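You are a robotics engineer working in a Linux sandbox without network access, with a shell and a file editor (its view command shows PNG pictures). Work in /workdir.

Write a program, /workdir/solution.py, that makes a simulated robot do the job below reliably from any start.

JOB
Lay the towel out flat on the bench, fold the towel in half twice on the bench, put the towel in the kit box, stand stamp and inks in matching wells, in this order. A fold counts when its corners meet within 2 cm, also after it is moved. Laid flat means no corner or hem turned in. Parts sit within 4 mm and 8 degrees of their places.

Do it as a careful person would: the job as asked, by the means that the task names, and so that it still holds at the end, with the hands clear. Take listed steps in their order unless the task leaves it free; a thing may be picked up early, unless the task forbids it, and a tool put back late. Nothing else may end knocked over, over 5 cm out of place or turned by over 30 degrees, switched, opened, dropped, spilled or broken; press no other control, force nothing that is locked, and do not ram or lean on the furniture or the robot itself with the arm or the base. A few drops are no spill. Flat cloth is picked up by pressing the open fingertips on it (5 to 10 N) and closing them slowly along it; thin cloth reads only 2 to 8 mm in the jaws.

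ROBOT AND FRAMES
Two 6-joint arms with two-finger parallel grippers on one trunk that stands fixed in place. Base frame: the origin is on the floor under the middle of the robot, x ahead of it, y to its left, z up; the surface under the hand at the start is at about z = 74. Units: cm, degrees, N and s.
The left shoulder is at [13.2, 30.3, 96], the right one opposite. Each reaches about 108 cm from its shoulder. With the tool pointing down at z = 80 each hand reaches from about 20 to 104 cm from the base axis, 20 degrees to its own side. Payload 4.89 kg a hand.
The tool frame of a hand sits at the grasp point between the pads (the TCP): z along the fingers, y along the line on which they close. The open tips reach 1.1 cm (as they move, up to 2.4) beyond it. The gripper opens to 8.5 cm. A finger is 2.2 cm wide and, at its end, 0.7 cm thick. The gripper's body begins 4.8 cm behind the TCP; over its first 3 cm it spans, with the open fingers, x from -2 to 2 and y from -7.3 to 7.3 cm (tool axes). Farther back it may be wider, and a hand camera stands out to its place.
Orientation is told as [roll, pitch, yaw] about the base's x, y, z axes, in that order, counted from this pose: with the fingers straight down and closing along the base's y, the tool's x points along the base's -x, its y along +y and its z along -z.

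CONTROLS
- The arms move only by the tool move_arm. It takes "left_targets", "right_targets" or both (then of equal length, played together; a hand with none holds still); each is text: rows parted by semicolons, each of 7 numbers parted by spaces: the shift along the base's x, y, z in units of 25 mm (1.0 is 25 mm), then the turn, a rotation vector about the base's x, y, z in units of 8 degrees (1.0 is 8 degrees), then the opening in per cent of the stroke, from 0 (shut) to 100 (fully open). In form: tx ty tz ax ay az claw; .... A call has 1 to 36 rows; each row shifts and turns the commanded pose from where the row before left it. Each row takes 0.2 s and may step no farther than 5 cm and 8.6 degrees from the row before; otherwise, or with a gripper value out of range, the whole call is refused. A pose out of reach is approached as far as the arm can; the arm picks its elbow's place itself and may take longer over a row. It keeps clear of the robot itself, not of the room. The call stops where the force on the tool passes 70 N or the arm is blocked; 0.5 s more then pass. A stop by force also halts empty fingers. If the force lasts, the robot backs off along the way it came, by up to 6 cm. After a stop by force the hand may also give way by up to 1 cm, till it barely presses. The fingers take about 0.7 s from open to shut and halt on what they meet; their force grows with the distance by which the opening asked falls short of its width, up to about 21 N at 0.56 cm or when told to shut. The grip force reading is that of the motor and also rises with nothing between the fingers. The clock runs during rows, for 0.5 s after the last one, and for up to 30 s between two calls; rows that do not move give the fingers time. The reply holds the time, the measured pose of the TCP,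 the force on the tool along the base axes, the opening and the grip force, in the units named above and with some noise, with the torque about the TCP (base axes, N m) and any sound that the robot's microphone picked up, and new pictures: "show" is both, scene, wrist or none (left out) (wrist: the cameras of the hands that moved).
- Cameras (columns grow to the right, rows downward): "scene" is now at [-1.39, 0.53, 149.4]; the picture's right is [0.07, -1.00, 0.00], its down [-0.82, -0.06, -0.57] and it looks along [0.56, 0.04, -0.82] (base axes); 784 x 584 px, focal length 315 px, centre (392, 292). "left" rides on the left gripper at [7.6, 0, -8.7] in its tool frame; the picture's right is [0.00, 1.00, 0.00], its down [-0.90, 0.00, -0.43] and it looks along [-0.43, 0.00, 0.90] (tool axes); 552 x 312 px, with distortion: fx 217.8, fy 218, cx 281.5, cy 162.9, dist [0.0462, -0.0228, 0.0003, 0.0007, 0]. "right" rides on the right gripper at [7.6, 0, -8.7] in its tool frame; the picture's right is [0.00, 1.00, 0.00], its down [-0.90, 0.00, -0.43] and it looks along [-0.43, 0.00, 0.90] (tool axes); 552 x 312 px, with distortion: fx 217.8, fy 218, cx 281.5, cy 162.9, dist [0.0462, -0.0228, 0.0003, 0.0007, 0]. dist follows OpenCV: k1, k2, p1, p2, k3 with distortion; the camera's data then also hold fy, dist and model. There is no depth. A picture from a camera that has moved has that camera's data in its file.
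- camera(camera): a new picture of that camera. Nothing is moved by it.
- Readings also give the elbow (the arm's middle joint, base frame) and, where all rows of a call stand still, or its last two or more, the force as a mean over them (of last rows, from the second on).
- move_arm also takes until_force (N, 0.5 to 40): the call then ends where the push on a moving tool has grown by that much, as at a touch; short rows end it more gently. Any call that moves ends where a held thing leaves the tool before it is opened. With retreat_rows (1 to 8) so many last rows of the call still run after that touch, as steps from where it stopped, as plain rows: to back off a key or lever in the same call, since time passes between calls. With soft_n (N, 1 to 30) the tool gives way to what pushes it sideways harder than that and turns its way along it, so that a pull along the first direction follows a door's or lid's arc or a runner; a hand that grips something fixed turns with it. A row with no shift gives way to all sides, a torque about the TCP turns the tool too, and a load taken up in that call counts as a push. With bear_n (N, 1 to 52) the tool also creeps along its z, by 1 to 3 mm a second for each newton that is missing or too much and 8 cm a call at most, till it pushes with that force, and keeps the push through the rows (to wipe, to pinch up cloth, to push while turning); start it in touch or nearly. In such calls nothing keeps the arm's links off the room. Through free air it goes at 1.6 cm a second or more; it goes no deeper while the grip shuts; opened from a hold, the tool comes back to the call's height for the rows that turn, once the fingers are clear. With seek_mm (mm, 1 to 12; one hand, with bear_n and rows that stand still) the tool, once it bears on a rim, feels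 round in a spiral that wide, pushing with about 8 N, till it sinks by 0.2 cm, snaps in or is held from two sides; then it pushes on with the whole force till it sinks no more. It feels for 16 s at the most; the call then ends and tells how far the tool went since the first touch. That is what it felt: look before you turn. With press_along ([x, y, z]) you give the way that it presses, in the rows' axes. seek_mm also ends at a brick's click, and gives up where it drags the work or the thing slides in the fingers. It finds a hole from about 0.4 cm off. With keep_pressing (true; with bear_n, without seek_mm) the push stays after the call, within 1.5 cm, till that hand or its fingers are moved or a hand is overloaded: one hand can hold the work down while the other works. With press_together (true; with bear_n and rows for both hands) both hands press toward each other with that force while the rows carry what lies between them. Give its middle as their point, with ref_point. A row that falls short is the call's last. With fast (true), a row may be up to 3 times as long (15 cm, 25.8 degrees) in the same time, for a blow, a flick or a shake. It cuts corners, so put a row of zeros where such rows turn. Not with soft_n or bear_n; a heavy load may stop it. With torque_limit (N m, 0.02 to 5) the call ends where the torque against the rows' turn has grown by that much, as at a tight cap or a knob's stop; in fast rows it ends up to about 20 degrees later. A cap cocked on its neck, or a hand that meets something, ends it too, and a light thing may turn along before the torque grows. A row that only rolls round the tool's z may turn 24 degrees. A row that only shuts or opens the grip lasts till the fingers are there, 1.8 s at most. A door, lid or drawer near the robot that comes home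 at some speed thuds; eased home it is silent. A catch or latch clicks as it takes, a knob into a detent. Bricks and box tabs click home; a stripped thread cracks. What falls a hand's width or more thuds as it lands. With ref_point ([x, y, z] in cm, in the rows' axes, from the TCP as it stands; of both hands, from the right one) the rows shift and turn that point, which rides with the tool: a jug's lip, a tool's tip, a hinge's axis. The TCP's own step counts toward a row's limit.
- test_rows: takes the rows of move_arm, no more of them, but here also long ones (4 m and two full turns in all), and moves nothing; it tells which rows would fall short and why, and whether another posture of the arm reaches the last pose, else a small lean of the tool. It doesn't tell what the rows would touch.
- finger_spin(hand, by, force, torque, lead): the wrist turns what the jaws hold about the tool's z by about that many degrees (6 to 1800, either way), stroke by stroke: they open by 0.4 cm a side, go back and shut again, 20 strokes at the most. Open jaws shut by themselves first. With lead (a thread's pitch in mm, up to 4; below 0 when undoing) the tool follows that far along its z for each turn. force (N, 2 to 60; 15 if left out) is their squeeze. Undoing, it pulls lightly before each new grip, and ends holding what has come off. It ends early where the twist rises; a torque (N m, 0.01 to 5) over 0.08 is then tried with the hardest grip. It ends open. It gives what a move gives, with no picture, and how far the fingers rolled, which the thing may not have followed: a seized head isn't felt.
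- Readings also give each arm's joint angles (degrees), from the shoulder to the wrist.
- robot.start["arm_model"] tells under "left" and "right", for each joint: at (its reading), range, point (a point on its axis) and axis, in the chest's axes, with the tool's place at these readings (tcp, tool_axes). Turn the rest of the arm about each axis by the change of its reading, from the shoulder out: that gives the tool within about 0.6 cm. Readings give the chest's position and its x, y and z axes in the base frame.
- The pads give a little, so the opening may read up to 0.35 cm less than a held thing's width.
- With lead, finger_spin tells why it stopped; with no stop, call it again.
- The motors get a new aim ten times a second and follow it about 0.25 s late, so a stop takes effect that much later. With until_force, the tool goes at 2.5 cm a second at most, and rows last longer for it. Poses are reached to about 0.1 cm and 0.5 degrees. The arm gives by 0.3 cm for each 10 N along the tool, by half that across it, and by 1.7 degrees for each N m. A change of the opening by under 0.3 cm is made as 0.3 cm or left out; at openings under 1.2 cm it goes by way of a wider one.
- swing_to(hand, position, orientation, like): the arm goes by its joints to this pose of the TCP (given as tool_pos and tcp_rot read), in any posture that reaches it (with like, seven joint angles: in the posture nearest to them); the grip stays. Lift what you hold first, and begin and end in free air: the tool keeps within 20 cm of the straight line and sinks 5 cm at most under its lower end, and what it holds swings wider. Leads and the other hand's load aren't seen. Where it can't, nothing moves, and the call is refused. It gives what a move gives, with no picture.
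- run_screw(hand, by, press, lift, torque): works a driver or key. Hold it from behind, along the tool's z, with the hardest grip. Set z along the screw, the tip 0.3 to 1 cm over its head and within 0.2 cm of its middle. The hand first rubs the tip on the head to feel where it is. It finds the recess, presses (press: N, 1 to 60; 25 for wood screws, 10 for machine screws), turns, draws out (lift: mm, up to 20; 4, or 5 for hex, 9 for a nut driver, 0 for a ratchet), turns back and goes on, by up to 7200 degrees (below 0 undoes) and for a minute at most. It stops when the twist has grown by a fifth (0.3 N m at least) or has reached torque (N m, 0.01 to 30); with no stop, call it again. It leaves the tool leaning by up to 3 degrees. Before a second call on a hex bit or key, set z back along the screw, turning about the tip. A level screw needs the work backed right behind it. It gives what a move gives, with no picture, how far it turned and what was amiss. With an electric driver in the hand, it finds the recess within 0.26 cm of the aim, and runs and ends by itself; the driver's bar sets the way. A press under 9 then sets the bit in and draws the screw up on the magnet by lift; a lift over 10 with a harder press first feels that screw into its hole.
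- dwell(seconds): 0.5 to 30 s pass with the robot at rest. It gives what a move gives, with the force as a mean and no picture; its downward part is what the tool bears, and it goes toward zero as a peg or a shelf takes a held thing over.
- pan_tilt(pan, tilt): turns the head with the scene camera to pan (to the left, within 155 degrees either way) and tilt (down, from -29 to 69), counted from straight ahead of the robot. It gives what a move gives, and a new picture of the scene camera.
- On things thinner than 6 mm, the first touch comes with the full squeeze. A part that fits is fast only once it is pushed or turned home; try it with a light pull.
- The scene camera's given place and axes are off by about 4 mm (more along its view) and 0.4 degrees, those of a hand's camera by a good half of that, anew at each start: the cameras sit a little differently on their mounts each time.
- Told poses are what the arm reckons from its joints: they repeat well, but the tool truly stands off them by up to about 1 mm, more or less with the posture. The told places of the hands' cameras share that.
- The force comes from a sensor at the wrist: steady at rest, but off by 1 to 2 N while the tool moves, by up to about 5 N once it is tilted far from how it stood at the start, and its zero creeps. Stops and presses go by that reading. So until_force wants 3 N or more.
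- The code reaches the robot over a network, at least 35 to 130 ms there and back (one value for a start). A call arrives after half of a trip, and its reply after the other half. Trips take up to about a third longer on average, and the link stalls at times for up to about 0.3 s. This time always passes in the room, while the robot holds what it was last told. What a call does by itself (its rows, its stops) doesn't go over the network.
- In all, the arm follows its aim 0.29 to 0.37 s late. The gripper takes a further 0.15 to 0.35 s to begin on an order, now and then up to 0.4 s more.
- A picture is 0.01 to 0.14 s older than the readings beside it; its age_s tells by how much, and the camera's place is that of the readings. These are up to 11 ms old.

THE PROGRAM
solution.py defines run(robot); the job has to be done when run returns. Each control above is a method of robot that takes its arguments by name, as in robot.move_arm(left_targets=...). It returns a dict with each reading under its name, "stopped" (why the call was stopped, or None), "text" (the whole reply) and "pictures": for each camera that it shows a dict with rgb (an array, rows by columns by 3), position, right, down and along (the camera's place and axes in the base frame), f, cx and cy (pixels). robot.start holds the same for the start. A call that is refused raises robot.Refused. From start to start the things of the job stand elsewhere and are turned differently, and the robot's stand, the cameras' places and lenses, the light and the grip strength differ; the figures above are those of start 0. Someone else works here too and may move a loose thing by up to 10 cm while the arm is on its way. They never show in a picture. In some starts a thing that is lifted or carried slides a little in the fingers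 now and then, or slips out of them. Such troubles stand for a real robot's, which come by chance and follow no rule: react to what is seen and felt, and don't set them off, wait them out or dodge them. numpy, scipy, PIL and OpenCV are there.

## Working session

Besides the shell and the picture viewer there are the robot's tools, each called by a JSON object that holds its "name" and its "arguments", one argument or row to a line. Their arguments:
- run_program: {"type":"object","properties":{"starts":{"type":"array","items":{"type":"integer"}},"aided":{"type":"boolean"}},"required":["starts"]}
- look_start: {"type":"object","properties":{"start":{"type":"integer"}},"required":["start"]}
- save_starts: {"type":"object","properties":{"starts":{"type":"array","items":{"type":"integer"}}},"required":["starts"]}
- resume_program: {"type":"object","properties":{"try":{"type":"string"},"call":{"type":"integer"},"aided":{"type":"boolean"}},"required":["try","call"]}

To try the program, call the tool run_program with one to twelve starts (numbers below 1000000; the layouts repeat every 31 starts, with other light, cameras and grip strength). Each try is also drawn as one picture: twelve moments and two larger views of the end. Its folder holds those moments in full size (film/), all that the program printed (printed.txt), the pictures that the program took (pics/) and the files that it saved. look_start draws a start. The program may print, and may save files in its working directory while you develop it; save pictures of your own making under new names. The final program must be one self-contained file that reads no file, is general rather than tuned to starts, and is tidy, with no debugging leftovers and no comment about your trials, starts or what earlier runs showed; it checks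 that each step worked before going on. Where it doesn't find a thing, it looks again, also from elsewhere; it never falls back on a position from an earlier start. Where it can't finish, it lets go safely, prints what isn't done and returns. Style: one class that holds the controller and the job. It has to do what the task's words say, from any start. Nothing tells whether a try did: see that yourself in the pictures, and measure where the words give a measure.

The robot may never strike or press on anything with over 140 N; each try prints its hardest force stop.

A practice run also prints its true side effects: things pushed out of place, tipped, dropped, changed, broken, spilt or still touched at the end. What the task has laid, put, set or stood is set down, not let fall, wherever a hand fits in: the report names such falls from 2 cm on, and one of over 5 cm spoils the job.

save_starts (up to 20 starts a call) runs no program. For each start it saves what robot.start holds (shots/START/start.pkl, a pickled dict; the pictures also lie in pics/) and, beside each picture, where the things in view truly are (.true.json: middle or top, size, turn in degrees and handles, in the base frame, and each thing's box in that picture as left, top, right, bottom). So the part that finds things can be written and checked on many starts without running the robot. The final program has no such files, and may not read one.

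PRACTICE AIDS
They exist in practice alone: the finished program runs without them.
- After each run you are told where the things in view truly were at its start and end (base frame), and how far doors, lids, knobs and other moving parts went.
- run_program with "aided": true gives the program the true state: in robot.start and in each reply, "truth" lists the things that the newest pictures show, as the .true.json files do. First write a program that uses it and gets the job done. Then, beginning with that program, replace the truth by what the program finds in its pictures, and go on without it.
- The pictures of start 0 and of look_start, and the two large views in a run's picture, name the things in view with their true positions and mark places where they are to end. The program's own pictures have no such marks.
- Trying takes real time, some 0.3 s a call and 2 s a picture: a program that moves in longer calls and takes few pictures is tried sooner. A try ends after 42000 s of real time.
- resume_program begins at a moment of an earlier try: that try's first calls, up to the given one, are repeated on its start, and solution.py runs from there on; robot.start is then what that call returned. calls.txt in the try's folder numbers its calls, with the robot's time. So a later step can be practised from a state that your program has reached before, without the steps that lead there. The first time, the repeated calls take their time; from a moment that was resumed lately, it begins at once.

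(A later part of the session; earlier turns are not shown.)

```bash
cd /workdir && cat src/20_see.py src/30_survey.py
```

```text
    # ------------------------------------------------------------------ cameras

    def picture(self, camera):
        return self.prepared(camera, self.call("camera", camera=camera)["pictures"][camera])

    def prepared(self, camera, raw):
        """A picture with its corrected camera, and a mask of the pixels that aren't robot."""
        axes = np.array([raw["right"], raw["down"], raw["along"]], float)
        picture = SimpleNamespace(
            rgb=self.balanced(raw["rgb"]), axes=axes,
            position=np.asarray(raw["position"]) + self.mount_error[camera] @ axes,
            focal=np.array([raw["f"], raw.get("fy", raw["f"])]),
            centre=np.array([raw["cx"], raw["cy"]]) - 0.5, dist=raw.get("dist", np.zeros(5)))
        picture.clear = np.ones(picture.rgb.shape[:2], np.uint8)
        ball = self.unit([point for point in np.ndindex(3, 3, 3) if point != (1, 1, 1)]
                         - np.ones(3))
        for hand in HANDS:
            if hand == camera:
                solids = self.own_fingers(hand)
            else:
                solids = [sphere[:3] + 1.25 * sphere[3] * ball
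                          for sphere in self.body(hand, self.pose(hand), self.width(hand))]
            for solid in solids:
                pixels = self.project(picture, solid)
                pixels = pixels[np.isfinite(pixels).all(axis=1)].astype(np.int32)
                if len(pixels) > 2:
                    cv2.fillConvexPoly(picture.clear, cv2.convexHull(pixels), 0)
        return picture

    def balanced(self, rgb):
        """The picture with its colour cast taken out, so that wood always looks alike."""
        rgb = np.array(rgb, np.float32)
        red, green, blue = np.moveaxis(rgb, -1, 0)
        unclipped = green * np.minimum((green + 4) / (blue + 4), 1.2)
        red += np.clip((red - 240) / 12, 0, 1) * np.maximum(unclipped - red, 0)
        some = rgb[::3, ::3].reshape(-1, 3)
        warmth = self.warmth(some)
        wood = some[(warmth > 0.16) & (warmth < 0.62) & (some[:, 1] > 70)]
        if len(wood) < 600:
            return rgb
        return rgb * np.float32(WOOD / np.median(wood / wood[:, 1:2], axis=0))

    def own_fingers(self, hand):
        """Corner points of convex solids that cover a hand's fingers, for its own camera."""
        pose, half = self.pose(hand), self.width(hand) / 2
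        short = self.shortening(2 * half)
        pad = [(half - 0.25, short - 0.25), (half + 1.2, short - 0.25),
               (half - 0.25, short + 4), (half + 2.0, short + 4)]
        link = [(half - 0.8, short + 3.5), (half + 4.2, short + 3.2), (half + 4.2, 9), (-0.1, 9)]
        return [pose[:3] + self.turn_of(pose).apply([(x, sign * y, z) for y, z in outline
                                                     for x in (-depth, depth)])
                for sign in (-1, 1) for outline, depth in ((pad, 1.3), (link, 2.1))]

    @staticmethod
    def project(picture, points):
        """Pixels of base-frame points; NaN for those far outside the view."""
        local = (np.asarray(points, float) - picture.position) @ picture.axes.T
        depth = np.where(local[..., 2] > 0.5, local[..., 2], np.nan)
        x, y = local[..., 0] / depth, local[..., 1] / depth
        k1, k2, p1, p2, k3 = picture.dist
        r = np.minimum(x * x + y * y, 2.6)
        gain = 1 + r * (k1 + r * (k2 + r * k3))
        bent = np.stack([x * gain + 2 * p1 * x * y + p2 * (r + 2 * x * x),
                         y * gain + 2 * p2 * x * y + p1 * (r + 2 * y * y)], axis=-1)
        return picture.centre + picture.focal * np.clip(bent, -30, 30)

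    def sample(self, picture, points):
        """The colours that a picture shows at a 2-D array of points, and which it really sees."""
        pixels = np.nan_to_num(self.project(picture, points), nan=-9.0).astype(np.float32)
        rgb = cv2.remap(picture.rgb, pixels, None, cv2.INTER_LINEAR, borderMode=cv2.BORDER_REPLICATE)
        return rgb, cv2.remap(picture.clear, pixels, None, cv2.INTER_NEAREST) > 0

    @staticmethod
    def grid(bounds, cell, z):
        """A level raster of points: rows run along x and columns along y."""
        x, y = np.mgrid[bounds[0]:bounds[1]:cell, bounds[2]:bounds[3]:cell]
        return SimpleNamespace(origin=np.array([bounds[0], bounds[2]]), cell=cell,
                               points=np.dstack([x, y, np.full_like(x, z)]))

    def grid_around(self, point, half, cell, z):
        return self.grid((point[0] - half, point[0] + half, point[1] - half, point[1] + half),
                         cell, z)

    @staticmethod
    def read(grid, layer, points):
        """Values of a raster at base-frame points."""
        index = (np.asarray(points)[..., :2] - grid.origin) / grid.cell
        values = ndimage.map_coordinates(layer, index.reshape(-1, 2).T, order=1, mode="nearest")
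        return values.reshape(index.shape[:-1])

    @staticmethod
    def warmth(rgb):
        """Red over blue, in logs: high on wood, near zero on the towel, below it on stripes."""
        return np.log((rgb[..., 0] + 4.0) / (rgb[..., 2] + 4.0))

    @staticmethod
    def ink_strength(rgb, ink):
        """How strongly each pixel shows an ink's colour; above zero counts as that colour."""
        red, green, blue = np.moveaxis(np.log(rgb + 12.0), -1, 0)
        return {"red": np.minimum(red - green - 0.36, 1.5 * (red - green) - (red - blue) - 0.05),
                "yellow": np.minimum(2 * green - blue - red - 0.18, red - green + 0.12),
                "green": np.minimum(green - red - 0.09, 3 * (green - blue) - 0.15),
                "blue": np.minimum(blue - red - 0.25, 3 * (blue - green) - 0.3)}[ink]

    @staticmethod
    def disc(radius):
        return cv2.getStructuringElement(cv2.MORPH_ELLIPSE, (2 * radius + 1, 2 * radius + 1))

    def tidied(self, mask, opened, closed=0):
        mask = cv2.morphologyEx(mask.astype(np.uint8), cv2.MORPH_CLOSE, self.disc(closed))
        return cv2.morphologyEx(mask, cv2.MORPH_OPEN, self.disc(opened)) > 0

    @staticmethod
    def largest(mask, weight=None):
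        labels, count = ndimage.label(mask)
        if not count:
            return np.zeros(mask.shape, bool)
        sizes = ndimage.sum(mask if weight is None else weight, labels, range(1, count + 1))
        return labels == 1 + np.argmax(sizes)

    def fingertip_pixels(self, picture):
        """Middle column, spacing and top row of the wide-open fingertips; None if unclear."""
        found = []
        for sign in (-1, 1):
            column, row = (picture.centre + [76 * sign, 38]).astype(int)
            patch = picture.rgb[row - 25:row + 40, column - 30:column + 30]
            shade = cv2.GaussianBlur(1.6 * patch[..., 0] - patch[..., 2], (0, 0), 0.7)
            shade = cv2.resize(shade, None, fx=4, fy=4, interpolation=cv2.INTER_CUBIC)
            dark = self.largest(self.tidied(shade < np.percentile(shade, [10, 70]).mean(), 4))
            x, y, wide, _ = cv2.boundingRect(dark.astype(np.uint8))
            found.append((column - 30.5 + (x + wide * (sign < 0)) / 4, row - 25.5 + y / 4, y))
        (u0, v0, top0), (u1, v1, top1) = found
        if abs(v0 - v1) > 1.6 or abs(u1 - u0 - 151) > 12 or min(top0, top1) < 8:
            return None
        return (u0 + u1) / 2, u1 - u0, (v0 + v1) / 2

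    def calibrate(self, hand, pictures):
        """Find how a hand's camera sits on its mount from where it sees its own fingertips."""
        seen = [tips for tips in map(self.fingertip_pixels, pictures) if tips]
        if not seen:
            return
        column, spacing, row = np.median(seen, axis=0)
        focal, centre = pictures[0].focal, pictures[0].centre
        depth = STROKE * focal[0] / spacing
        self.mount_error[hand] = np.array([(centre[0] - column) / focal[0] * depth,
                                           1.76 - (row - centre[1]) / focal[1] * (depth - 0.6),
                                           12.25 - depth])

    def viewpoint(self, hand, target, distance, yaws):
        """The most upright pose whose camera has the target in view, clear of the fingers."""
        outward = self.unit(target[:2] - self.arms[hand].base[:2])
        for lean in range(0, 75, 3):
            for yaw in yaws:
                pose = self.at(target, 0.0, yaw, lean * outward)
                sight, mount = self.turn_of(pose).apply([[0.15, 0, -0.99], CAMERA_MOUNT])
                pose[:3] = np.append(target[:2], BENCH_Z) - distance * sight - mount
                pose[2] = max(pose[2], BENCH_Z + 9)
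                if self.comfortable(hand, pose):
                    return pose
        return pose

    # ------------------------------------------------------------------ the bench

    def survey(self):
        self.bench = self.map_room()
        self.towel_near = self.bench.towel
        self.find_kit(self.bench.kit)
        self.mark_obstacles()
        self.site = self.choose_site()

    def map_room(self):
        """Map the bench with all cameras, from more places until it shows the towel and the kit."""
        pictures = {camera: [self.picture(camera)] for camera in (*HANDS, "scene")}
        for ahead, spread, pan in ((60.0, 0.0, 25.0), (66.0, 12.0, -25.0), (52.0, -8.0, 50.0)):
            places = {hand: (ahead, self.robot.start[hand + "_tool_pos"][1] + 6) for hand in HANDS}
            places["left"] += np.array([0, spread])
            self.travel({hand: self.at(places[hand], BENCH_Z + 42, -70 * SIDE[hand])
                         for hand in HANDS}, opening=STROKE)
            reply = self.call("pan_tilt", pan=pan, tilt=48.0)
            pictures["scene"].append(self.prepared("scene", reply["pictures"]["scene"]))
            for hand in HANDS:
                pictures[hand].append(self.picture(hand))
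                self.calibrate(hand, pictures[hand])
            bench = self.map_bench(sum(pictures.values(), []))
            if bench.towel is not None and bench.kit is not None:
                return bench
        raise RuntimeError("the towel or the kit is nowhere to be seen")

    def map_bench(self, pictures):
        """Join pictures into a top view: the bench top, the towel, the kit and other things."""
        grid = self.grid(ROOM, 0.5, BENCH_Z)
        seen, cold, vivid, inked = (np.zeros(grid.points.shape[:2]) for _ in range(4))
        for picture in pictures:
            rgb, valid = self.sample(picture, grid.points)
            rgb = cv2.GaussianBlur(rgb, (0, 0), 0.7)
            warmth = self.warmth(rgb)
            seen += valid
            cold += valid & (warmth < WOOD_WARMTH - 0.18)
            vivid += valid & (warmth > WOOD_WARMTH + 0.35)
            inked += valid & (np.maximum(self.ink_strength(rgb, "red"),
                                         self.ink_strength(rgb, "green")) > 0)
        wooden = self.largest(self.tidied((seen > 0) & (cold <= 0.25 * seen), 7))
        inside = self.inside_edges(grid, wooden)
        heap = self.largest(self.tidied((inside > 1.5) & (cold > 0.6 * seen), 2))
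        kit = (inked > 0) & (inside > 1.5)
        return SimpleNamespace(
            grid=grid, inside=inside,
            clutter=self.tidied((vivid > 0.5 * seen) & (inside > 1.5), 2),
            towel=grid.points[heap][:, :2].mean(axis=0) if heap.sum() > 250 else None,
            kit=np.median(grid.points[kit][:, :2], axis=0) if kit.sum() > 40 else None)

    def inside_edges(self, grid, wooden):
        """For each cell, how far it lies inside the rectangle that fits the wooden top."""
        if not wooden.any():
            return np.zeros(wooden.shape)
        points = grid.points[..., :2]
        rim = points[wooden & ~ndimage.binary_erosion(wooden)]
        rim = rim[(rim[:, 0] < ROOM[1] - 2) & (rim[:, 1] > ROOM[2] + 2)]

        def crowding(angle):
            counts = [np.bincount((rim @ self.toward(angle + turn) + 300).astype(int))
                      for turn in (0, 90)]
            return sum((count ** 2).sum() for count in counts)

        angle = max(np.arange(-45, 45, 0.5), key=crowding)
        inside = points[..., 0] - ROOM[0] - 5
        for turn in (0, 90, 180, 270):
            way = self.toward(angle + turn)
            counts, edges = np.histogram(points[wooden] @ way, np.arange(-200.25, 200, 0.5))
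            counts = ndimage.uniform_filter1d(counts.astype(float), 3)
            edge = edges[1:][counts > 0.3 * np.percentile(counts[counts > 1], 75)].max()
            inside = np.minimum(inside, edge - points @ way + 1.2 * min(way[0], 0))
        return inside

    def round_things(self, picture, grid, ink, radius, hollow):
        """Middles of an ink's rings (hollow) or caps that a picture shows on a level plane."""
        rgb, valid = self.sample(picture, grid.points)
        strength = cv2.GaussianBlur(self.ink_strength(rgb, ink), (0, 0), 0.08 / grid.cell)
        mask = ((strength > 0) & valid).astype(np.float32)
        reach = int((radius + 0.7) / grid.cell)
        distance = grid.cell * np.hypot(*np.mgrid[-reach:reach + 1, -reach:reach + 1])
        filled = (distance < radius - 0.1) & (distance > (radius - 0.55) * hollow - 0.01)
        around = (distance > radius + 0.25) & (distance < radius + 0.7)
        core = distance < 1.3
        kernel = filled / filled.sum() - 0.6 * around / around.sum() - hollow * core / core.sum()
        match = cv2.filter2D(mask, -1, kernel.astype(np.float32), borderType=cv2.BORDER_CONSTANT)
        match = cv2.GaussianBlur(match, (0, 0), 0.1 / grid.cell)
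        best = np.unravel_index(match.argmax(), match.shape)
        return grid.points[best][:2] if match[best] > (0.45 if hollow else 0.62) else None

    def box_in(self, picture, near):
        """The kit box, placed by its rings or the pots in them; None unless three show."""
        low, high = (self.grid_around(near, 28, 0.1, z) for z in (WELL_Z, TRAY_Z + POT_HEIGHT - 0.4))
        rings = {rank: self.round_things(picture, high, ink, CAP_RADIUS, False) if ink in self.done
                 else self.round_things(picture, low, ink, RING_RADIUS, True)
                 for rank, ink in enumerate(INKS)}
        rings = {rank: ring for rank, ring in rings.items() if ring is not None}
        if len(rings) < 3:
            return None
        slope, first = np.polyfit(list(rings), list(rings.values()), 1)
        if (abs(np.linalg.norm(slope) - WELL_PITCH) > 0.3
                or any(self.gap(first + rank * slope, ring) > 0.4 for rank, ring in rings.items())):
            return None
        along = -self.unit(slope)
        across = self.leftward(along)
        middle = first + 1.5 * slope
        wells = {ink: middle + (1.5 - rank) * WELL_PITCH * along for rank, ink in enumerate(INKS)}
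        wells["stamp"] = wells["red"] + STAMP_PITCH * along
        centre = wells["yellow"] + 0.2 * along + 10.9 * across
        return SimpleNamespace(along=along, across=across, wells=wells, centre=centre,
                               bay=centre + 3.3 * across)

    def views_over(self, near):
        """Pictures of the bench round a point, by the right hand from one place after another."""
        for aside, distance, yaw in (((0, 0), 40, 90), ((0, -10), 50, 90), ((-6, 4), 46, 45),
                                     ((6, 10), 54, 90)):
            self.travel({"right": self.viewpoint("right", near + aside, distance, [yaw])})
            yield self.picture("right")

    def find_kit(self, near):
        """Place the box and the pots; the stamp is first looked for amid the pots."""
        for picture in self.views_over(near):
            self.box = self.box or self.box_in(picture, near)
            grid = self.grid_around(near, 32, 0.1, TRAY_Z + POT_HEIGHT)
            for ink in INKS:
                cap = self.round_things(picture, grid, ink, CAP_RADIUS, False)
                if cap is not None:
                    self.parts.setdefault(ink, cap)
            if self.box and len(self.parts) == len(INKS):
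                self.parts["stamp"] = np.median(list(self.parts.values()), axis=0)
                return
        raise RuntimeError("the kit box or a pot was not found")

    def find_box(self):
        near = self.box.wells["yellow"]
        for picture in self.views_over(near):
            box = self.box_in(picture, near)
            if box:
                self.box = box
                return
        raise RuntimeError("the kit box was not found")

    def depth_in_box(self, points):
        axes = np.column_stack([self.box.along, self.box.across])
        return BOX_HALF - np.abs((points[..., :2] - self.box.centre) @ axes).max(axis=-1)

    def depth_in_bay(self, points):
        axes = np.column_stack([self.box.along, self.box.across])
        return (BAY_HALVES - np.abs((points[..., :2] - self.box.bay) @ axes)).min(axis=-1)

    def mark_obstacles(self):
        """Add to the map how far each cell is from the box, the tray and other things."""
        points = self.bench.grid.points[..., :2]
        taken = self.bench.clutter | (self.depth_in_box(points) > 0)
        pots = np.array(list(self.parts.values()))
        axes = np.linalg.svd(pots - pots.mean(axis=0))[2].T
        taken |= ((points @ axes > (pots @ axes).min(axis=0) - [2.8, 3.5])
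                  & (points @ axes < (pots @ axes).max(axis=0) + [2.8, 3.5])).all(axis=2)
        self.bench.clear = self.bench.grid.cell * (ndimage.distance_transform_edt(~taken)
                                                   - ndimage.distance_transform_edt(taken))

    def clearance(self, points):
        return self.read(self.bench.grid, self.bench.clear, points)

    def on_bench(self, points):
        return self.read(self.bench.grid, self.bench.inside, points)

    def elbow_room(self, points):
        """How far a fingertip on the bench is from other things, or from slipping off its edge."""
        return np.minimum(self.clearance(points), self.on_bench(points) + 1.2)

    def choose_site(self):
        """The free part of the bench where both hands get at the spread towel best."""
        centres = self.bench.grid.points[::2, ::2, :2].reshape(-1, 2)
        centres = centres[np.minimum(self.clearance(centres), self.on_bench(centres)) > 16]
        if not len(centres):
            raise RuntimeError("there is no room to spread the towel")
        best = None
        for angle in range(-45, 46, 5):
            ahead, left = self.toward(angle), self.toward(angle + 90)
            outline = centres[:, None] + RIM * [TOWEL_LONG, TOWEL_SHORT] @ [left, ahead]
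            margins = [self.clearance(outline).min(axis=1) - 1.5,
                       self.on_bench(outline).min(axis=1) - 3.5]
            for hand in HANDS:
                side = centres + SIDE[hand] * (TOWEL_LONG / 2 - 1) * left
                near, far = (side + way * (TOWEL_SHORT / 2 - 1) * ahead for way in (-1, 1))
                x, y = (near - self.arms[hand].base[:2]).T
                margins += [self.clearance(near) - 4.0, 31 + 29 * SIDE[hand] * np.arctan2(y, x)]
                margins += [0.6 * (103.0 - np.linalg.norm(corner - self.arms[hand].base[:2], axis=1))
                            for corner in (near, far)]
            score = -np.exp(-0.6 * np.array(margins)).sum(axis=0) - 1e-4 * abs(angle)
            if best is None or score.max() > best.score:
                best = SimpleNamespace(score=score.max(), centre=centres[score.argmax()],
                                       ahead=ahead, left=left, angle=float(angle))
        return best

    def on_site(self, ahead, left):
        return self.site.centre + ahead * self.site.ahead + left * self.site.left
```

```bash
cd /workdir && cat src/40_towel_see.py
```

```text
    # ------------------------------------------------------------------ seeing the towel

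    def cloth_layers(self, picture):
        """The picture repainted in three layers: what is not wood, what surely is, and the stripes."""
        rgb = cv2.GaussianBlur(picture.rgb, (0, 0), 0.9)
        warmth = self.warmth(rgb)
        calm = cv2.GaussianBlur(warmth, (0, 0), 1.0)
        wood = ndimage.binary_erosion(calm > WOOD_WARMTH - 0.11)
        seeds = np.int32(wood + 2 * ndimage.binary_erosion(calm < WOOD_WARMTH - 0.28))
        relief = np.dstack([100 + 350 * warmth, 120 * np.log(rgb[..., 2] + 30) - 430, 0 * warmth])
        labels = cv2.watershed(np.uint8(np.clip(relief, 0, 255)), seeds)[1:-1, 1:-1]
        cloth = np.pad((labels == 2) + 0.5 * (labels < 0), 1, mode="edge")
        layers = np.float32(np.dstack([cloth, wood, np.log(picture.rgb[..., 0] + 10)]))
        return SimpleNamespace(**{**vars(picture), "rgb": layers})

    def silhouette(self, pictures, near, half, cell):
        """The towel's outline from above, and where it runs out of sight; None if it isn't seen."""
        grid = self.grid_around(near, half, cell, BENCH_Z + 0.25)
        inside = self.on_bench(grid.points)
        cloth, weights, weave = 0.0, 0.0, 0.0
        for picture in pictures:
            layers, valid = self.sample(self.cloth_layers(picture), grid.points)
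            top = np.uint8(inside > 3.5)
            wood = cv2.findNonZero(np.uint8(valid & (layers[..., 1] > 0.5) & (inside > -4)))
            if wood is not None:
                cv2.fillConvexPoly(top, cv2.convexHull(wood), 1)
            ray = grid.points - picture.position
            weight = valid * ray[..., 2] ** 4 / (ray ** 2).sum(axis=2) ** 4
            cloth += weight * layers[..., 0] * top
            weights += weight
            weave += weight * self.weave_of(layers, cell)
        mask = ndimage.binary_fill_holes(self.largest(self.tidied(cloth > 0.5 * weights, 1, 1)))
        area = mask.sum() * cell ** 2
        if area < 0.7 * half:
            return None
        contour = max(cv2.findContours(np.uint8(mask), cv2.RETR_EXTERNAL, cv2.CHAIN_APPROX_NONE)[0],
                      key=len)[:, 0, ::-1]
        outline = self.evened(grid.origin + cell * contour)
        unseen = np.pad(weights[1:-1, 1:-1] == 0, 1, constant_values=True)
        unseen = np.float32(ndimage.binary_dilation(unseen, iterations=4))
        return SimpleNamespace(outline=outline, cut=self.read(grid, unseen, outline) > 0, area=area,
                               centre=grid.points[mask][:, :2].mean(axis=0), grid=grid,
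                               pictures=pictures,
                               weave=ndimage.gaussian_filter(weave, 1.5 / cell))

    def weave_of(self, layers, cell):
        """Which way the stripes run, as complex numbers whose phase is four times their angle."""
        slope = np.dstack(np.gradient(cv2.GaussianBlur(layers[..., 2], (0, 0), 0.2 / cell))) @ [1, 1j]
        within = cv2.erode(np.uint8(layers[..., 0] > 0.5), self.disc(round(0.9 / cell)))
        return within * abs(slope) * np.exp(4j * np.angle(slope))

    def runs_with_weave(self, shape, start, end):
        """Near 1 if the stripes beside a line follow it all the way, as by an uncovered hem."""
        line, aside = np.linspace(start, end, 24)[3:-3], self.leftward(self.unit(end - start))
        weave = self.read(shape.grid, shape.weave, [line + 2.5 * aside, line - 2.5 * aside])
        agreement = weave * np.exp(-4j * np.radians(self.heading(end - start)))
        return float((agreement.real / (abs(weave) + 0.03 * abs(weave).max() + 1e-30)).mean(axis=1).max())

    @staticmethod
    def evened(contour):
        """A closed contour, smoothed, running anticlockwise in even steps."""
        if cv2.contourArea(np.float32(contour), oriented=True) < 0:
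            contour = contour[::-1]
        contour = ndimage.gaussian_filter1d(contour, 1.0, axis=0, mode="wrap")
        contour = np.vstack([contour, contour[0]])
        way = np.concatenate([[0], np.cumsum(np.linalg.norm(np.diff(contour, axis=0), axis=1))])
        steps = np.arange(0, way[-1], OUTLINE_STEP)
        return np.column_stack([np.interp(steps, way, column) for column in contour.T])

    def tips_of(self, shape):
        """The points of an outline, each with its outward way and how like a corner it is."""
        def arms(length):
            count = round(length / OUTLINE_STEP)
            return (self.unit(np.roll(shape.outline, sign * count, axis=0) - shape.outline)
                    for sign in (1, -1))

        def angles(length):
            back, on = arms(length)
            return np.degrees(np.arctan2(*back.T[::-1]) - np.arctan2(*on.T[::-1])) % 360

        angle = (angles(1.4) + angles(3.0)) / 2
        out = self.unit(np.subtract(*arms(3.0)) @ [[0, 1], [-1, 0]])
        span = round(5 / OUTLINE_STEP)
        peaks = ((angle == ndimage.minimum_filter1d(angle, span, mode="wrap")) & (angle < 160)
                 & ~ndimage.maximum_filter1d(shape.cut, span, mode="wrap"))
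        return [SimpleNamespace(point=shape.outline[i], out=out[i], angle=angle[i], hem=None,
                                blunt=np.clip((0.6 * angle[i] + 0.4 * wide - 100) / 25, 0, 3))
                for i, wide in zip(np.flatnonzero(peaks), angles(8.0)[peaks])]

    def look_at(self, target, distance, yaws=(-90, 0, 90)):
        """A picture of a place on the bench, by the left hand unless that is far from it."""
        spans = {hand: self.gap(target, self.arms[hand].base) for hand in HANDS}
        hand = "left" if 30 < spans["left"] < max(85, spans["right"] + 8) else "right"
        self.travel({hand: self.viewpoint(hand, target, distance, yaws)}, opening=STROKE)
        return self.picture(hand)

    def find_towel(self, distance=52):
        """The whole outline of the towel, from as many pictures as that takes."""
        near = self.towel_near
        for _ in range(2):
            pictures, target = [], near + [0.0, (distance - 36) / 2]
            for _ in range(4):
                pictures.append(self.look_at(target, distance))
                shape = self.silhouette(pictures, near, 55, 0.15)
                if shape is None or shape.cut.sum() < 4:
                    break
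                hidden = shape.outline[shape.cut]
                worst = max(hidden, key=lambda p: min(self.gap(p, one.position) for one in pictures))
                target = 0.7 * worst + 0.3 * shape.centre
            if shape is not None:
                self.towel_near = shape.centre
                return shape
            near = self.map_room().towel
        raise RuntimeError("the towel was not found")

    def overhead(self, hand, point, height):
        """The pose whose camera stands straight above a point, or as nearly as the arm allows."""
        outward = self.unit(point - self.arms[hand].base[:2])
        for strain in range(50):
            pose = self.at(point, 0.0, self.site.angle - 90 * SIDE[hand], 3 * min(strain, 12) * outward)
            pose[:3] = np.append(point - max(strain - 12, 0) * outward, BENCH_Z + height)
            pose[:3] -= self.turn_of(pose).apply(CAMERA_MOUNT)
            if self.posture(hand, pose).spare > 1.2:
                break
        return pose

    def scan(self, shape):
        """An outline seen anew from above its corners, where raised cloth can't hide a gap."""
        pictures, corners = list(shape.pictures), self.corners_of(shape)
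        for pair in corners.values():
            self.travel({hand: self.overhead(hand, corner.point + corner.aside, 25)
                         for hand, corner in pair.items()}, opening=STROKE)
            pictures += map(self.picture, HANDS)
        return self.silhouette(pictures, shape.centre, 36, 0.1) or shape

    def box_round(self, shape):
        """The rectangle along an outline's sides, anticlockwise from far left, and its flaws."""
        outline = shape.outline
        rough = self.evened_corners(cv2.boxPoints(cv2.minAreaRect(np.float32(outline))))
        sides = []
        for start, end in zip(rough, np.roll(rough, -1, axis=0)):
            along = self.unit(end - start)
            way, depth = ((outline - start) @ np.column_stack([along, self.leftward(along)])).T
            own = outline[(way > 3) & (way < self.gap(start, end) - 3) & (depth < depth.max() / 2)]
            if len(own) < 10:
                return None
            sides.append(cv2.fitLine(np.float32(own), cv2.DIST_HUBER, 0.2, 0.01, 0.01).reshape(2, 2))
        corners = np.array([self.crossing(sides[i - 1], sides[i]) for i in range(4)])
        far_left = (corners - shape.centre) @ (self.site.ahead + 0.6 * self.site.left)
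        corners = np.roll(corners, -far_left.argmax(), axis=0)
        strays = [cv2.pointPolygonTest(np.float32(corners), tuple(point), True) for point in outline]
        return SimpleNamespace(
            corners=corners, sides=np.linalg.norm(np.roll(corners, -1, axis=0) - corners, axis=1),
            missing=np.array([np.linalg.norm(outline - corner, axis=1).min() for corner in corners]),
            stray=np.abs(strays).max())

    @staticmethod
    def evened_corners(corners):
        return corners if cv2.contourArea(corners, oriented=True) > 0 else corners[::-1]

    @staticmethod
    def crossing(first, second):
        """Where two lines, each a direction and a point, meet."""
        way = np.linalg.lstsq(np.column_stack([first[0], -second[0]]), second[1] - first[1],
                              rcond=None)[0]
        return np.array(first[1] + way[0] * first[0], float)

    def corners_of(self, shape):
        """The corners of the rectangle round an outline, as tips by side and by hand."""
        box, corners = self.box_round(shape), {"near": {}, "far": {}}
        if box is None:
            raise RuntimeError("the towel has lost its shape")
        for rank, (side, hand) in enumerate((("far", "left"), ("near", "left"),
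                                             ("near", "right"), ("far", "right"))):
            before, point, after = box.corners[(rank + np.arange(-1, 2)) % 4]
            aside, ahead = self.unit(point - np.roll([before, after], rank, axis=0))
            corners[side][hand] = SimpleNamespace(point=point, aside=aside, ahead=ahead,
                                                  out=self.unit(aside + ahead),
                                                  size=box.missing[rank])
        return corners

    def misfit(self, shape, deep, wide):
        """How far an outline is from a rectangle of this size on the site: in sides, in corners."""
        box = self.box_round(shape)
        if box is None:
            return np.inf, np.inf
        return abs(box.sides - [deep, wide, deep, wide]).max(), max(box.stray, box.missing.max())
```

```bash
cd /workdir && cat src/50_towel_hold.py
```

```text
    # ------------------------------------------------------------------ handling cloth

    def plan_grips(self, tips, bite=BITES[0], held=None):
        """The best way to pinch a tip with each of these hands, beside those `held`; or None."""
        options = {hand: list(self.grips_on(hand, tip, bite)) for hand, tip in tips.items()}
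        options.update({hand: [grip] for hand, grip in (held or {}).items()})
        return self.cheapest(options, bite + 0.8)

    def grips_on(self, hand, tip, bite):
        """The ways to pinch a tip that leave the wrist free to turn it as far as planned.

        One finger stands on the cloth and the other sweeps the tip toward it.
        """
        now, hem = self.pose(hand)[3], tip.hem
        swings = {swing: abs(swing) / 30 for swing in (0, 15, -15, 30, -30, 42, -42)}
        if hem and hem.plain and hem.out @ tip.out > 0.45:
            swings[self.wrap(self.heading(hem.out) - self.heading(tip.out))] = -0.5
        for swing, oddness in swings.items():
            out = self.toward(self.heading(tip.out) + swing)
            across, turns, slant = self.leftward(out), np.zeros(2), 0.0
            if hem:
                slant = np.clip(np.degrees(np.arcsin(SIDE[hand] * out @ hem.left)), 0, 60)
                turns += hem.turn + self.wrap(self.heading(hem.out) - self.heading(out))
                turns[1] -= SIDE[hand] * slant
            inset = 2.2 * np.sin(np.radians(swing)) * min(abs(swing) / 45, 1)
            middle = tip.point + inset * across - (bite - 0.8) / 2 * out
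            for pose in self.stances(hand, middle, out, 2.0, bite + 0.8):
                twist = abs(self.posture(hand, pose).twist + turns).max()
                if twist < WRIST_RANGE:
                    cost = (oddness + (np.hypot(*pose[4:6]) / 30) ** 2 + twist / 600
                            + abs(pose[3] - now) / 900)
                    yield SimpleNamespace(pose=pose, out=out, bite=bite, cost=cost, tip=tip, slant=slant,
                                          hung_yaw=pose[3] + turns[0], last_yaw=pose[3] + turns[1])

    def stances(self, hand, middle, out, roll, opening):
        """The poses that set both fingertips on the bench round a point, one further `out`."""
        feet = middle + np.outer((-1, 0, 1), (opening / 2 + 0.4) * out)
        if max(self.elbow_room(feet).min(), self.depth_in_bay(feet).min()) < 1.7:
            return
        across = self.leftward(out)
        across *= np.sign(across @ (middle - self.arms[hand].base[:2]))
        for yaw in self.heading(out) + np.array([-90, 90]):
            lean = 0
            while lean < MAX_LEAN:
                heel = min(lean / 12, 1.0) * across
                pose = self.at(middle + heel, BENCH_Z, yaw, lean * across - roll * out)
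                easy = self.comfortable(hand, self.shifted(pose, z=BENCH_Z + 2))
                if easy and self.headroom(pose, opening) > 0.5:
                    yield self.unwound(hand, pose)
                lean += 10 if easy or not lean else 2

    def close_up(self, grips):
        """For each hand, a closer look at the tip that it is about to pinch."""
        poses = {hand: self.viewpoint(hand, grip.tip.point - grip.tip.out, 22, [grip.pose[3]])
                 for hand, grip in grips.items()}
        self.travel(poses, over=BENCH_Z + 8, opening=STROKE)
        return {hand: self.same_tip(self.silhouette([self.picture(hand)], grip.tip.point, 13, 0.07),
                                    grip.tip) for hand, grip in grips.items()}

    def same_tip(self, shape, tip):
        """The tip of a closer view that answers to one seen before."""
        tips = [other for other in (self.tips_of(shape) if shape else [])
                if self.gap(other.point, tip.point) < 4.0 and other.out @ tip.out > 0.2]
        if not tips:
            raise RuntimeError("the towel is not where it was")
        same = min(tips, key=lambda other: other.blunt + self.gap(other.point, tip.point) / 3)
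        same.hem = tip.hem
        return same

    def pinch(self, grips, thickness=0.0):
        """Press the open fingertips on the cloth and shut them, the inner one staying in place."""
        self.touch_down({hand: grip.pose for hand, grip in grips.items()},
                        {hand: grip.bite + 0.8 for hand, grip in grips.items()})
        force, rows = (10, 10) if thickness else (8, 7)
        self.stroke({hand: grip.out for hand, grip in grips.items()}, 0.0, force, (4, rows, 3),
                    thickness)
        self.lift(grips, 3.0 if thickness else 1.5, step=1.0)

    def touch_down(self, poses, openings):
        """Bring the hands over these poses and lower each until its fingertips rest there."""
        self.opening.update(openings)
        self.travel({hand: self.shifted(pose, z=BENCH_Z + 2.8) for hand, pose in poses.items()},
                    over=BENCH_Z + 9)
        for hand, pose in poses.items():
            self.move({hand: [self.shifted(pose, z=BENCH_Z - 1.2)]}, step=0.4, ease=1, until_force=3.5)

    def stroke(self, ways, opening, force, timing, thickness=0.0):
        """Bear on the cloth and move the jaws, one finger staying put and one going its way.

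        `timing` counts the rows before, during and after the jaws' motion.
        """
        before, during, after = timing
        rows = {}
        for hand, way in ways.items():
            widths = np.linspace(self.opening[hand], opening, during + 1)
            widths = np.pad(widths, (before, after), "edge")
            shifts = widths / 2 - 0.005 * (-1) ** np.arange(len(widths))
            sinking = self.shortening(np.maximum(widths, widths[0]))
            changes = np.column_stack([np.outer(shifts, way), -sinking, 0 * widths,
                                       -np.outer(self.roll_over(thickness, widths), way)])
            rows[hand] = self.rows_along(hand, self.pose(hand) + changes - changes[0])
            rows[hand][:, 6] = 100 * widths[1:] / STROKE
            self.opening[hand] = opening
        self.send(rows, bear_n=force)

    @staticmethod
    def roll_over(step, opening):
        """The roll that sets the outer fingertip lower than the inner one by this step."""
        return np.minimum(np.degrees(step / (opening + 0.7)), 16 * abs(step))

    @staticmethod
    def shortening(opening):
        """How far the fingertips draw back as the jaws open."""
        return 1.3 * (np.maximum(opening, 0) / STROKE) ** 2.5

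    def lift(self, hands, by, **options):
        return self.move({hand: [self.raised(self.pose(hand), by)] for hand in hands}, **options)

    def stance(self, hand, middle, out, opening, roll=0.0):
        """The most upright stance that leaves the wrist free to turn both ways; or None."""
        now = self.pose(hand)[3]
        poses = [pose for pose in self.stances(hand, middle, out, roll, opening)
                 if abs(self.posture(hand, pose).twist) < 125]
        return min(poses, key=lambda pose: np.hypot(*pose[4:6]) + abs(pose[3] - now) / 30,
                   default=None)

    def holding(self):
        return [hand for hand in HANDS if self.opening[hand] == 0 and self.width(hand) > 0.06]

    def carry(self, paths, **options):
        """A move with cloth in the hands, which must still be there afterwards."""
        self.go(paths, **options)
        if set(paths) - set(self.holding()):
            raise RuntimeError("the towel slipped from a hand")

    def laying_pose(self, hand, point, z, yaw, out):
        """A pose for setting an edge down with the fingers sloping along the cloth."""
        other = OTHER[hand]
        beside = self.parked(other)
        if other in self.holding():
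            beside = self.shifted(self.risen(other, z), point - self.pose(hand)[:2], z)
        for slope in (35, 28, 20, 10, 0):
            pose = self.leaned(hand, self.at(point, z, yaw, -slope * out))
            if (not self.posture(hand, pose).cramped
                    and self.room_between({hand: pose, other: beside}) > ARM_GAP
                    and min(self.headroom(self.shifted(pose, by), 1.6) for by in (0, 2 * out)) > 0.7):
                break
        return pose

    def release(self, outs, draw=3.5):
        """Open the hands and draw them out from under the cloth."""
        self.set_jaws(outs, 1.6)
        poses = {hand: self.pose(hand) for hand in outs}
        self.move({hand: [self.shifted(pose, (draw - 1) * outs[hand], pose[2] + 0.5),
                          self.shifted(pose, draw * outs[hand], pose[2] + 3),
                          self.at(pose[:2] + draw * outs[hand], BENCH_Z + 8, pose[3])]
                   for hand, pose in poses.items()}, step=2.5)
        self.shake_off(outs)

    def release_corners(self):
        """Let go of two laid corners; one that is held doubled is left standing, not tucked under."""
        outs = {hand: self.toward(self.pose(hand)[3] + 90) for hand in HANDS}
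        outs = {hand: -np.sign(out @ self.site.ahead) * out for hand, out in outs.items()}
        doubled = [hand for hand in HANDS if self.width(hand) > DOUBLED]
        if doubled:
            self.move({hand: [self.at(self.pose(hand)[:2] + 0.7 * outs[hand], BENCH_Z + 0.5,
                                      self.pose(hand)[3])] for hand in doubled})
        self.release({hand: out * (hand not in doubled) for hand, out in outs.items()})

    def shake_off(self, hands):
        """Open wide before rising, so that no cloth stays draped on a finger."""
        self.set_jaws(hands, STROKE)
        self.lift(hands, 5)

    def put_down(self):
        """Lower whatever cloth is held onto a free part of the bench and take the hands away."""
        hands = self.holding()
        if len(hands) == 2 and self.pose("right")[2] > BENCH_Z + 20:
            self.set_jaws([hands.pop()], STROKE)
        paths = {hand: [self.shifted(self.pose(hand), z=BENCH_Z + 3)] for hand in hands}
        if len(hands) == 1 and self.pose(hands[0])[2] > BENCH_Z + 20:
            pose, points = self.pose(hands[0]), self.bench.grid.points[..., :2]
            cost = np.linalg.norm(points - pose[:2], axis=2)
            cost += 9 * np.maximum(14 - np.minimum(self.bench.clear, self.bench.inside), 0)
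            for hand in {"left", *hands}:
                cost += 9 * np.maximum(np.linalg.norm(points - self.arms[hand].base[:2], axis=2) - 90, 0)
            above = self.at(points.reshape(-1, 2)[cost.argmin()], BENCH_Z + 50, pose[3])
            paths = {hands[0]: [above, self.shifted(above, z=BENCH_Z + 4)]}
            self.towel_near = above[:2]
            self.make_way(hands[0], paths[hands[0]])
        if hands:
            self.move(paths, step=3.0, ease=6)
        self.set_jaws(HANDS, 3.0)
        self.move({hand: [self.risen(hand, BENCH_Z + 8)] for hand in HANDS})
        self.shake_off(HANDS)

    # ------------------------------------------------------------------ laying the towel flat

    def lay_flat(self):
        """Work on the towel until its outline is the whole rectangle, and give that outline."""
        areas, laid, tolerance = [], [], 1.1
        for _ in range(30):
            try:
                shape = self.find_towel()
                if self.lies_open(shape):
                    if laid:
                        self.brush(self.corners_of(shape)["near"], LAYER)
                    shape, flat = self.smooth_out(shape, tolerance)
                    if flat:
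                        return shape
                    tolerance = min(tolerance + 0.1, 1.4)
                areas.append(shape.area)
                stuck = len(areas) > 4 and max(areas[-4:]) < 1.03 * max(areas[:-4])
                grips = None if stuck and not self.lies_open(shape) else self.best_pair(shape, laid)
                if grips:
                    laid = self.spread(grips)
                else:
                    areas, laid = [], []
                    self.draw_out(shape)
            except RuntimeError:
                self.put_down()
        raise RuntimeError("the towel would not lie flat")

    def lies_open(self, shape):
        sides, corners = self.misfit(shape, TOWEL_SHORT, TOWEL_LONG)
        return sides < 4.5 and corners < 5 and shape.area > 0.89 * TOWEL_LONG * TOWEL_SHORT

    def draw_out(self, shape):
        """Take the likeliest corner in the left hand and trail the towel out from it."""
        def cost(grip):
            return (grip.tip.angle / 30 + 0.3 * grip.cost + 2 * self.misses_at(grip.tip)
                    - self.gap(grip.tip.point, shape.centre) / 8)

        grips = [grip for tip in self.tips_of(shape) if self.clearance(tip.point) > 1.5
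                 for grip in self.grips_on("left", tip, BITES[0])]
        if grips:
            self.take({"left": min(grips, key=cost)}, BITES[1:])
            self.trail()
        else:
            self.fetch(shape)

    def fetch(self, shape):
        """Take the towel by its middle and set it down where its corners can be got at."""
        grips = [self.edge_grip(hand, shape.centre + 3 * out, out, 6.0, 0.0)
                 for hand in HANDS for out in self.toward(np.arange(0, 180, 30)).T]
        grip = min(filter(None, grips), key=lambda grip: np.hypot(*grip.pose[4:6]), default=None)
        if grip is None:
            raise RuntimeError("the towel is out of reach")
        self.pinch({grip.hand: grip})
        self.lift([grip.hand], 45, step=3.0)
        self.put_down()

    def misses_at(self, tip):
        return sum(self.gap(tip.point, point) < 3 for point in self.misses)

    def take(self, grips, bites=BITES, firm=0.155):
        """Look closely and pinch, again where a hand gets no firm hold.  Gives the grips made."""
        held = {}
        for bite in bites:
            self.misses += [grip.tip.point for hand, grip in grips.items() if hand not in held]
            tips = self.close_up({hand: grip for hand, grip in grips.items() if hand not in held})
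            grips = self.plan_grips(tips, bite, held)
            if grips is None:
                break
            self.pinch({hand: grips[hand] for hand in tips})
            held = {hand: grip for hand, grip in grips.items()
                    if self.width(hand) > (firm if bite == bites[0] else 0.115)}
            if len(held) == len(grips):
                self.misses = []
                return grips
            self.release({hand: grip.out for hand, grip in grips.items() if hand not in held})
        raise RuntimeError("a corner could not be pinched")

    def trail(self):
        """Let the towel hang from the left hand, then lay it in a line toward the right one."""
        def merit(line):
            spans = {hand: np.linalg.norm(line - arm.base[:2], axis=1)
                     for hand, arm in self.arms.items()}
            room = np.minimum(self.clearance(line), self.on_bench(line) + 1) - TRAIL_WIDTHS
            return 0.25 * self.gap(line[0], line[-1]) + min(
                2, room.min(), 90 - spans["left"][0], 95 - spans["left"][-1], 95 - spans["right"][-1])

        heads = [self.on_site(ahead, left) for ahead in (-9, -4, 1, 6) for left in (-29, -25, -21)]
        ways = [length * self.toward(self.site.angle + turn)
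                for turn in (90, 80, 100, 70, 110, 60, 50) for length in (57, 52, 46)]
        tail, *_, head = max((np.linspace(head + way, head, len(TRAIL_WIDTHS))
                              for way in ways for head in heads), key=merit)
        start = self.pose("left")
        yaw = start[3] + np.clip(self.wrap(self.heading(head - tail) + 90 - start[3], 180), -60, 60)
        yaw = np.clip(yaw, -130, 110)
        high = BENCH_Z + TOWEL_DIAGONAL + 8
        rise = [self.shifted(start, z=high), self.at(tail, high, yaw), self.at(tail, high - 8, yaw)]
        self.make_way("left", rise + [self.at(head, BENCH_Z + 1.5, yaw)])
        self.carry({"left": rise}, step=4.0, ease=6)
        self.carry({"left": [self.at(head, BENCH_Z + 1.5, yaw)]}, step=3.0, ease=5)
        self.release({"left": self.unit(head - tail)})
        self.towel_near = self.site.centre

    def plan_pair(self, tips, plain=False):
        """Grips on the two ends of what may be a hem, or plainly is one; or None."""
        left = self.unit(tips["left"].point - tips["right"].point)
        out = self.leftward(left)
        hem = SimpleNamespace(left=left, plain=plain and HEM_GRIPS,
                              out=out if (tips["left"].out + tips["right"].out) @ out > 0 else -out,
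                              turn=self.wrap(self.heading(self.site.left) - self.heading(left)))
        return self.plan_grips({hand: SimpleNamespace(**{**vars(tip), "hem": hem})
                                for hand, tip in tips.items()})

    def doubt(self, shape, first, second):
        """How unlikely two tips are to be the ends of a long hem or, less useful, of a diagonal."""
        span, share = self.gap(first.point, second.point), shape.area / (TOWEL_LONG * TOWEL_SHORT)
        beside = (shape.outline - first.point) @ self.leftward(self.unit(second.point - first.point))
        as_hem = (max(TOWEL_LONG - 4 - span, 3 * (span - TOWEL_LONG - 0.5), 0) / 4
                  + max(min(beside.max(), -beside.min()) - 3, 0) / (16 if share > 0.5 else 6)
                  + 1.6 * (0.7 - self.runs_with_weave(shape, first.point, second.point))
                  + 2 * (share < 0.33))
        as_diagonal = 1.7 + 2 * (share > 0.5) + max(TOWEL_DIAGONAL - 7 - span, 0) / 4
        return min(as_hem, as_diagonal) + sum(0.8 * tip.blunt + 0.2 * self.misses_at(tip)
                                              for tip in (first, second))

    def best_pair(self, shape, laid):
        """Grips on the two most promising tips, and rather not on those that were just laid."""
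        options, wide_open = [], shape.area > 0.65 * TOWEL_LONG * TOWEL_SHORT
        for ends in combinations([tip for tip in self.tips_of(shape) if tip.angle < 147], 2):
            first, second = (tip.point for tip in ends)
            again = laid and all(min(self.gap(tip.point, p) for p in laid) < 6 for tip in ends)
            if (self.gap(first, second) > TOWEL_SHORT + 3
                    or wide_open and abs((first - second) @ self.site.left) > TOWEL_SHORT - 2):
                nearness = (shape.centre - (first + second) / 2) @ self.site.ahead
                doubt = self.doubt(shape, *ends) + wide_open * nearness / 20 + 1.5 * bool(again)
                options.append((doubt, ends))
        best, least = None, 4.5
        for doubt, ends in sorted(options, key=lambda option: option[0]):
            for left, right in permutations(ends):
                if doubt > least or self.unit(left.point - right.point) @ self.site.left < -0.2:
                    continue
                grips = self.plan_pair({"left": left, "right": right}, wide_open)
                if grips:
                    cost = doubt + 0.1 * sum(grip.cost for grip in grips.values())
                    if cost < least:
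                        best, least = grips, cost
        return best

    def tauten(self, most, shares):
        """Draw the hands apart until the cloth pulls.  Gives the span at which it is just taut."""
        across = (self.pose("left") - self.pose("right"))[:2]
        extra = most * self.unit(across) - across
        self.move({hand: [self.shifted(self.pose(hand), SIDE[hand] * share * extra)]
                   for hand, share in shares.items()},
                  step=0.4 * max(shares.values()) ** 1.5, ease=1, until_force=3)
        return self.gap(*map(self.pose, HANDS)) - 1.2

    def spread(self, grips):
        """Hang the towel from two corners, pull it taut, and lay it on the site toward the robot.

        Gives the places where the corners were laid.
        """
        grips = self.take(grips)
        starts = {hand: self.pose(hand) for hand in HANDS}
        span = self.gap(*starts.values()) - 1.5

        def abreast(ahead, z, span, aside=0.0):
            return {hand: self.at(self.on_site(ahead, aside + SIDE[hand] * span / 2), BENCH_Z + z,
                                  grips[hand].hung_yaw) for hand in HANDS}

        hung = abreast(0, TOWEL_SHORT + 4, span, min(span - TOWEL_LONG + 4, 0) / 2)
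        self.carry({hand: [self.shifted(0.8 * starts[hand] + 0.2 * hung[hand], z=BENCH_Z + 20), hung[hand]]
                    for hand in HANDS}, step=3.5, ease=6)
        span = self.tauten(TOWEL_DIAGONAL, {"left": 1.0, "right": 0.0})
        if self.holding() == ["left"] or (span < TOWEL_SHORT and len(self.holding()) == 2):
            self.set_jaws(["right"], STROKE)
            self.trail()
            return []
        drop = TOWEL_SHORT - 2 if span < TOWEL_LONG else TOWEL_LONG * TOWEL_SHORT / TOWEL_DIAGONAL
        near = TOWEL_SHORT / 2 - drop
        reserve = np.clip(self.on_bench(self.on_site(TOWEL_SHORT / 2, 0)), 3.5, 6.5)
        self.carry({hand: [pose] for hand, pose in abreast(near + drop + reserve, drop + 1.5, span).items()},
                   step=3.0, ease=6)
        paths = {}
        for hand, grip in grips.items():
            places = [self.on_site(near, SIDE[hand] * half) for half in np.arange(span / 2, 12, -0.5)]
            place = next((p for p in places if min(self.clearance(p), self.on_bench(p)) > 3.5), places[-1])
            out = -self.toward(self.site.angle - SIDE[hand] * grip.slant)
            last = self.laying_pose(hand, place, BENCH_Z + 1.0, grip.last_yaw, out)
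            halfway = self.shifted((self.pose(hand) + last) / 2, -1.5 * self.site.ahead)
            paths[hand] = [halfway, self.shifted(last, 2.0 * self.site.ahead, BENCH_Z + 3.0), last]
        self.carry(paths, step=2.5, ease=3)
        self.release_corners()
        self.towel_near = self.site.centre
        return [path[-1] for path in paths.values()]
```

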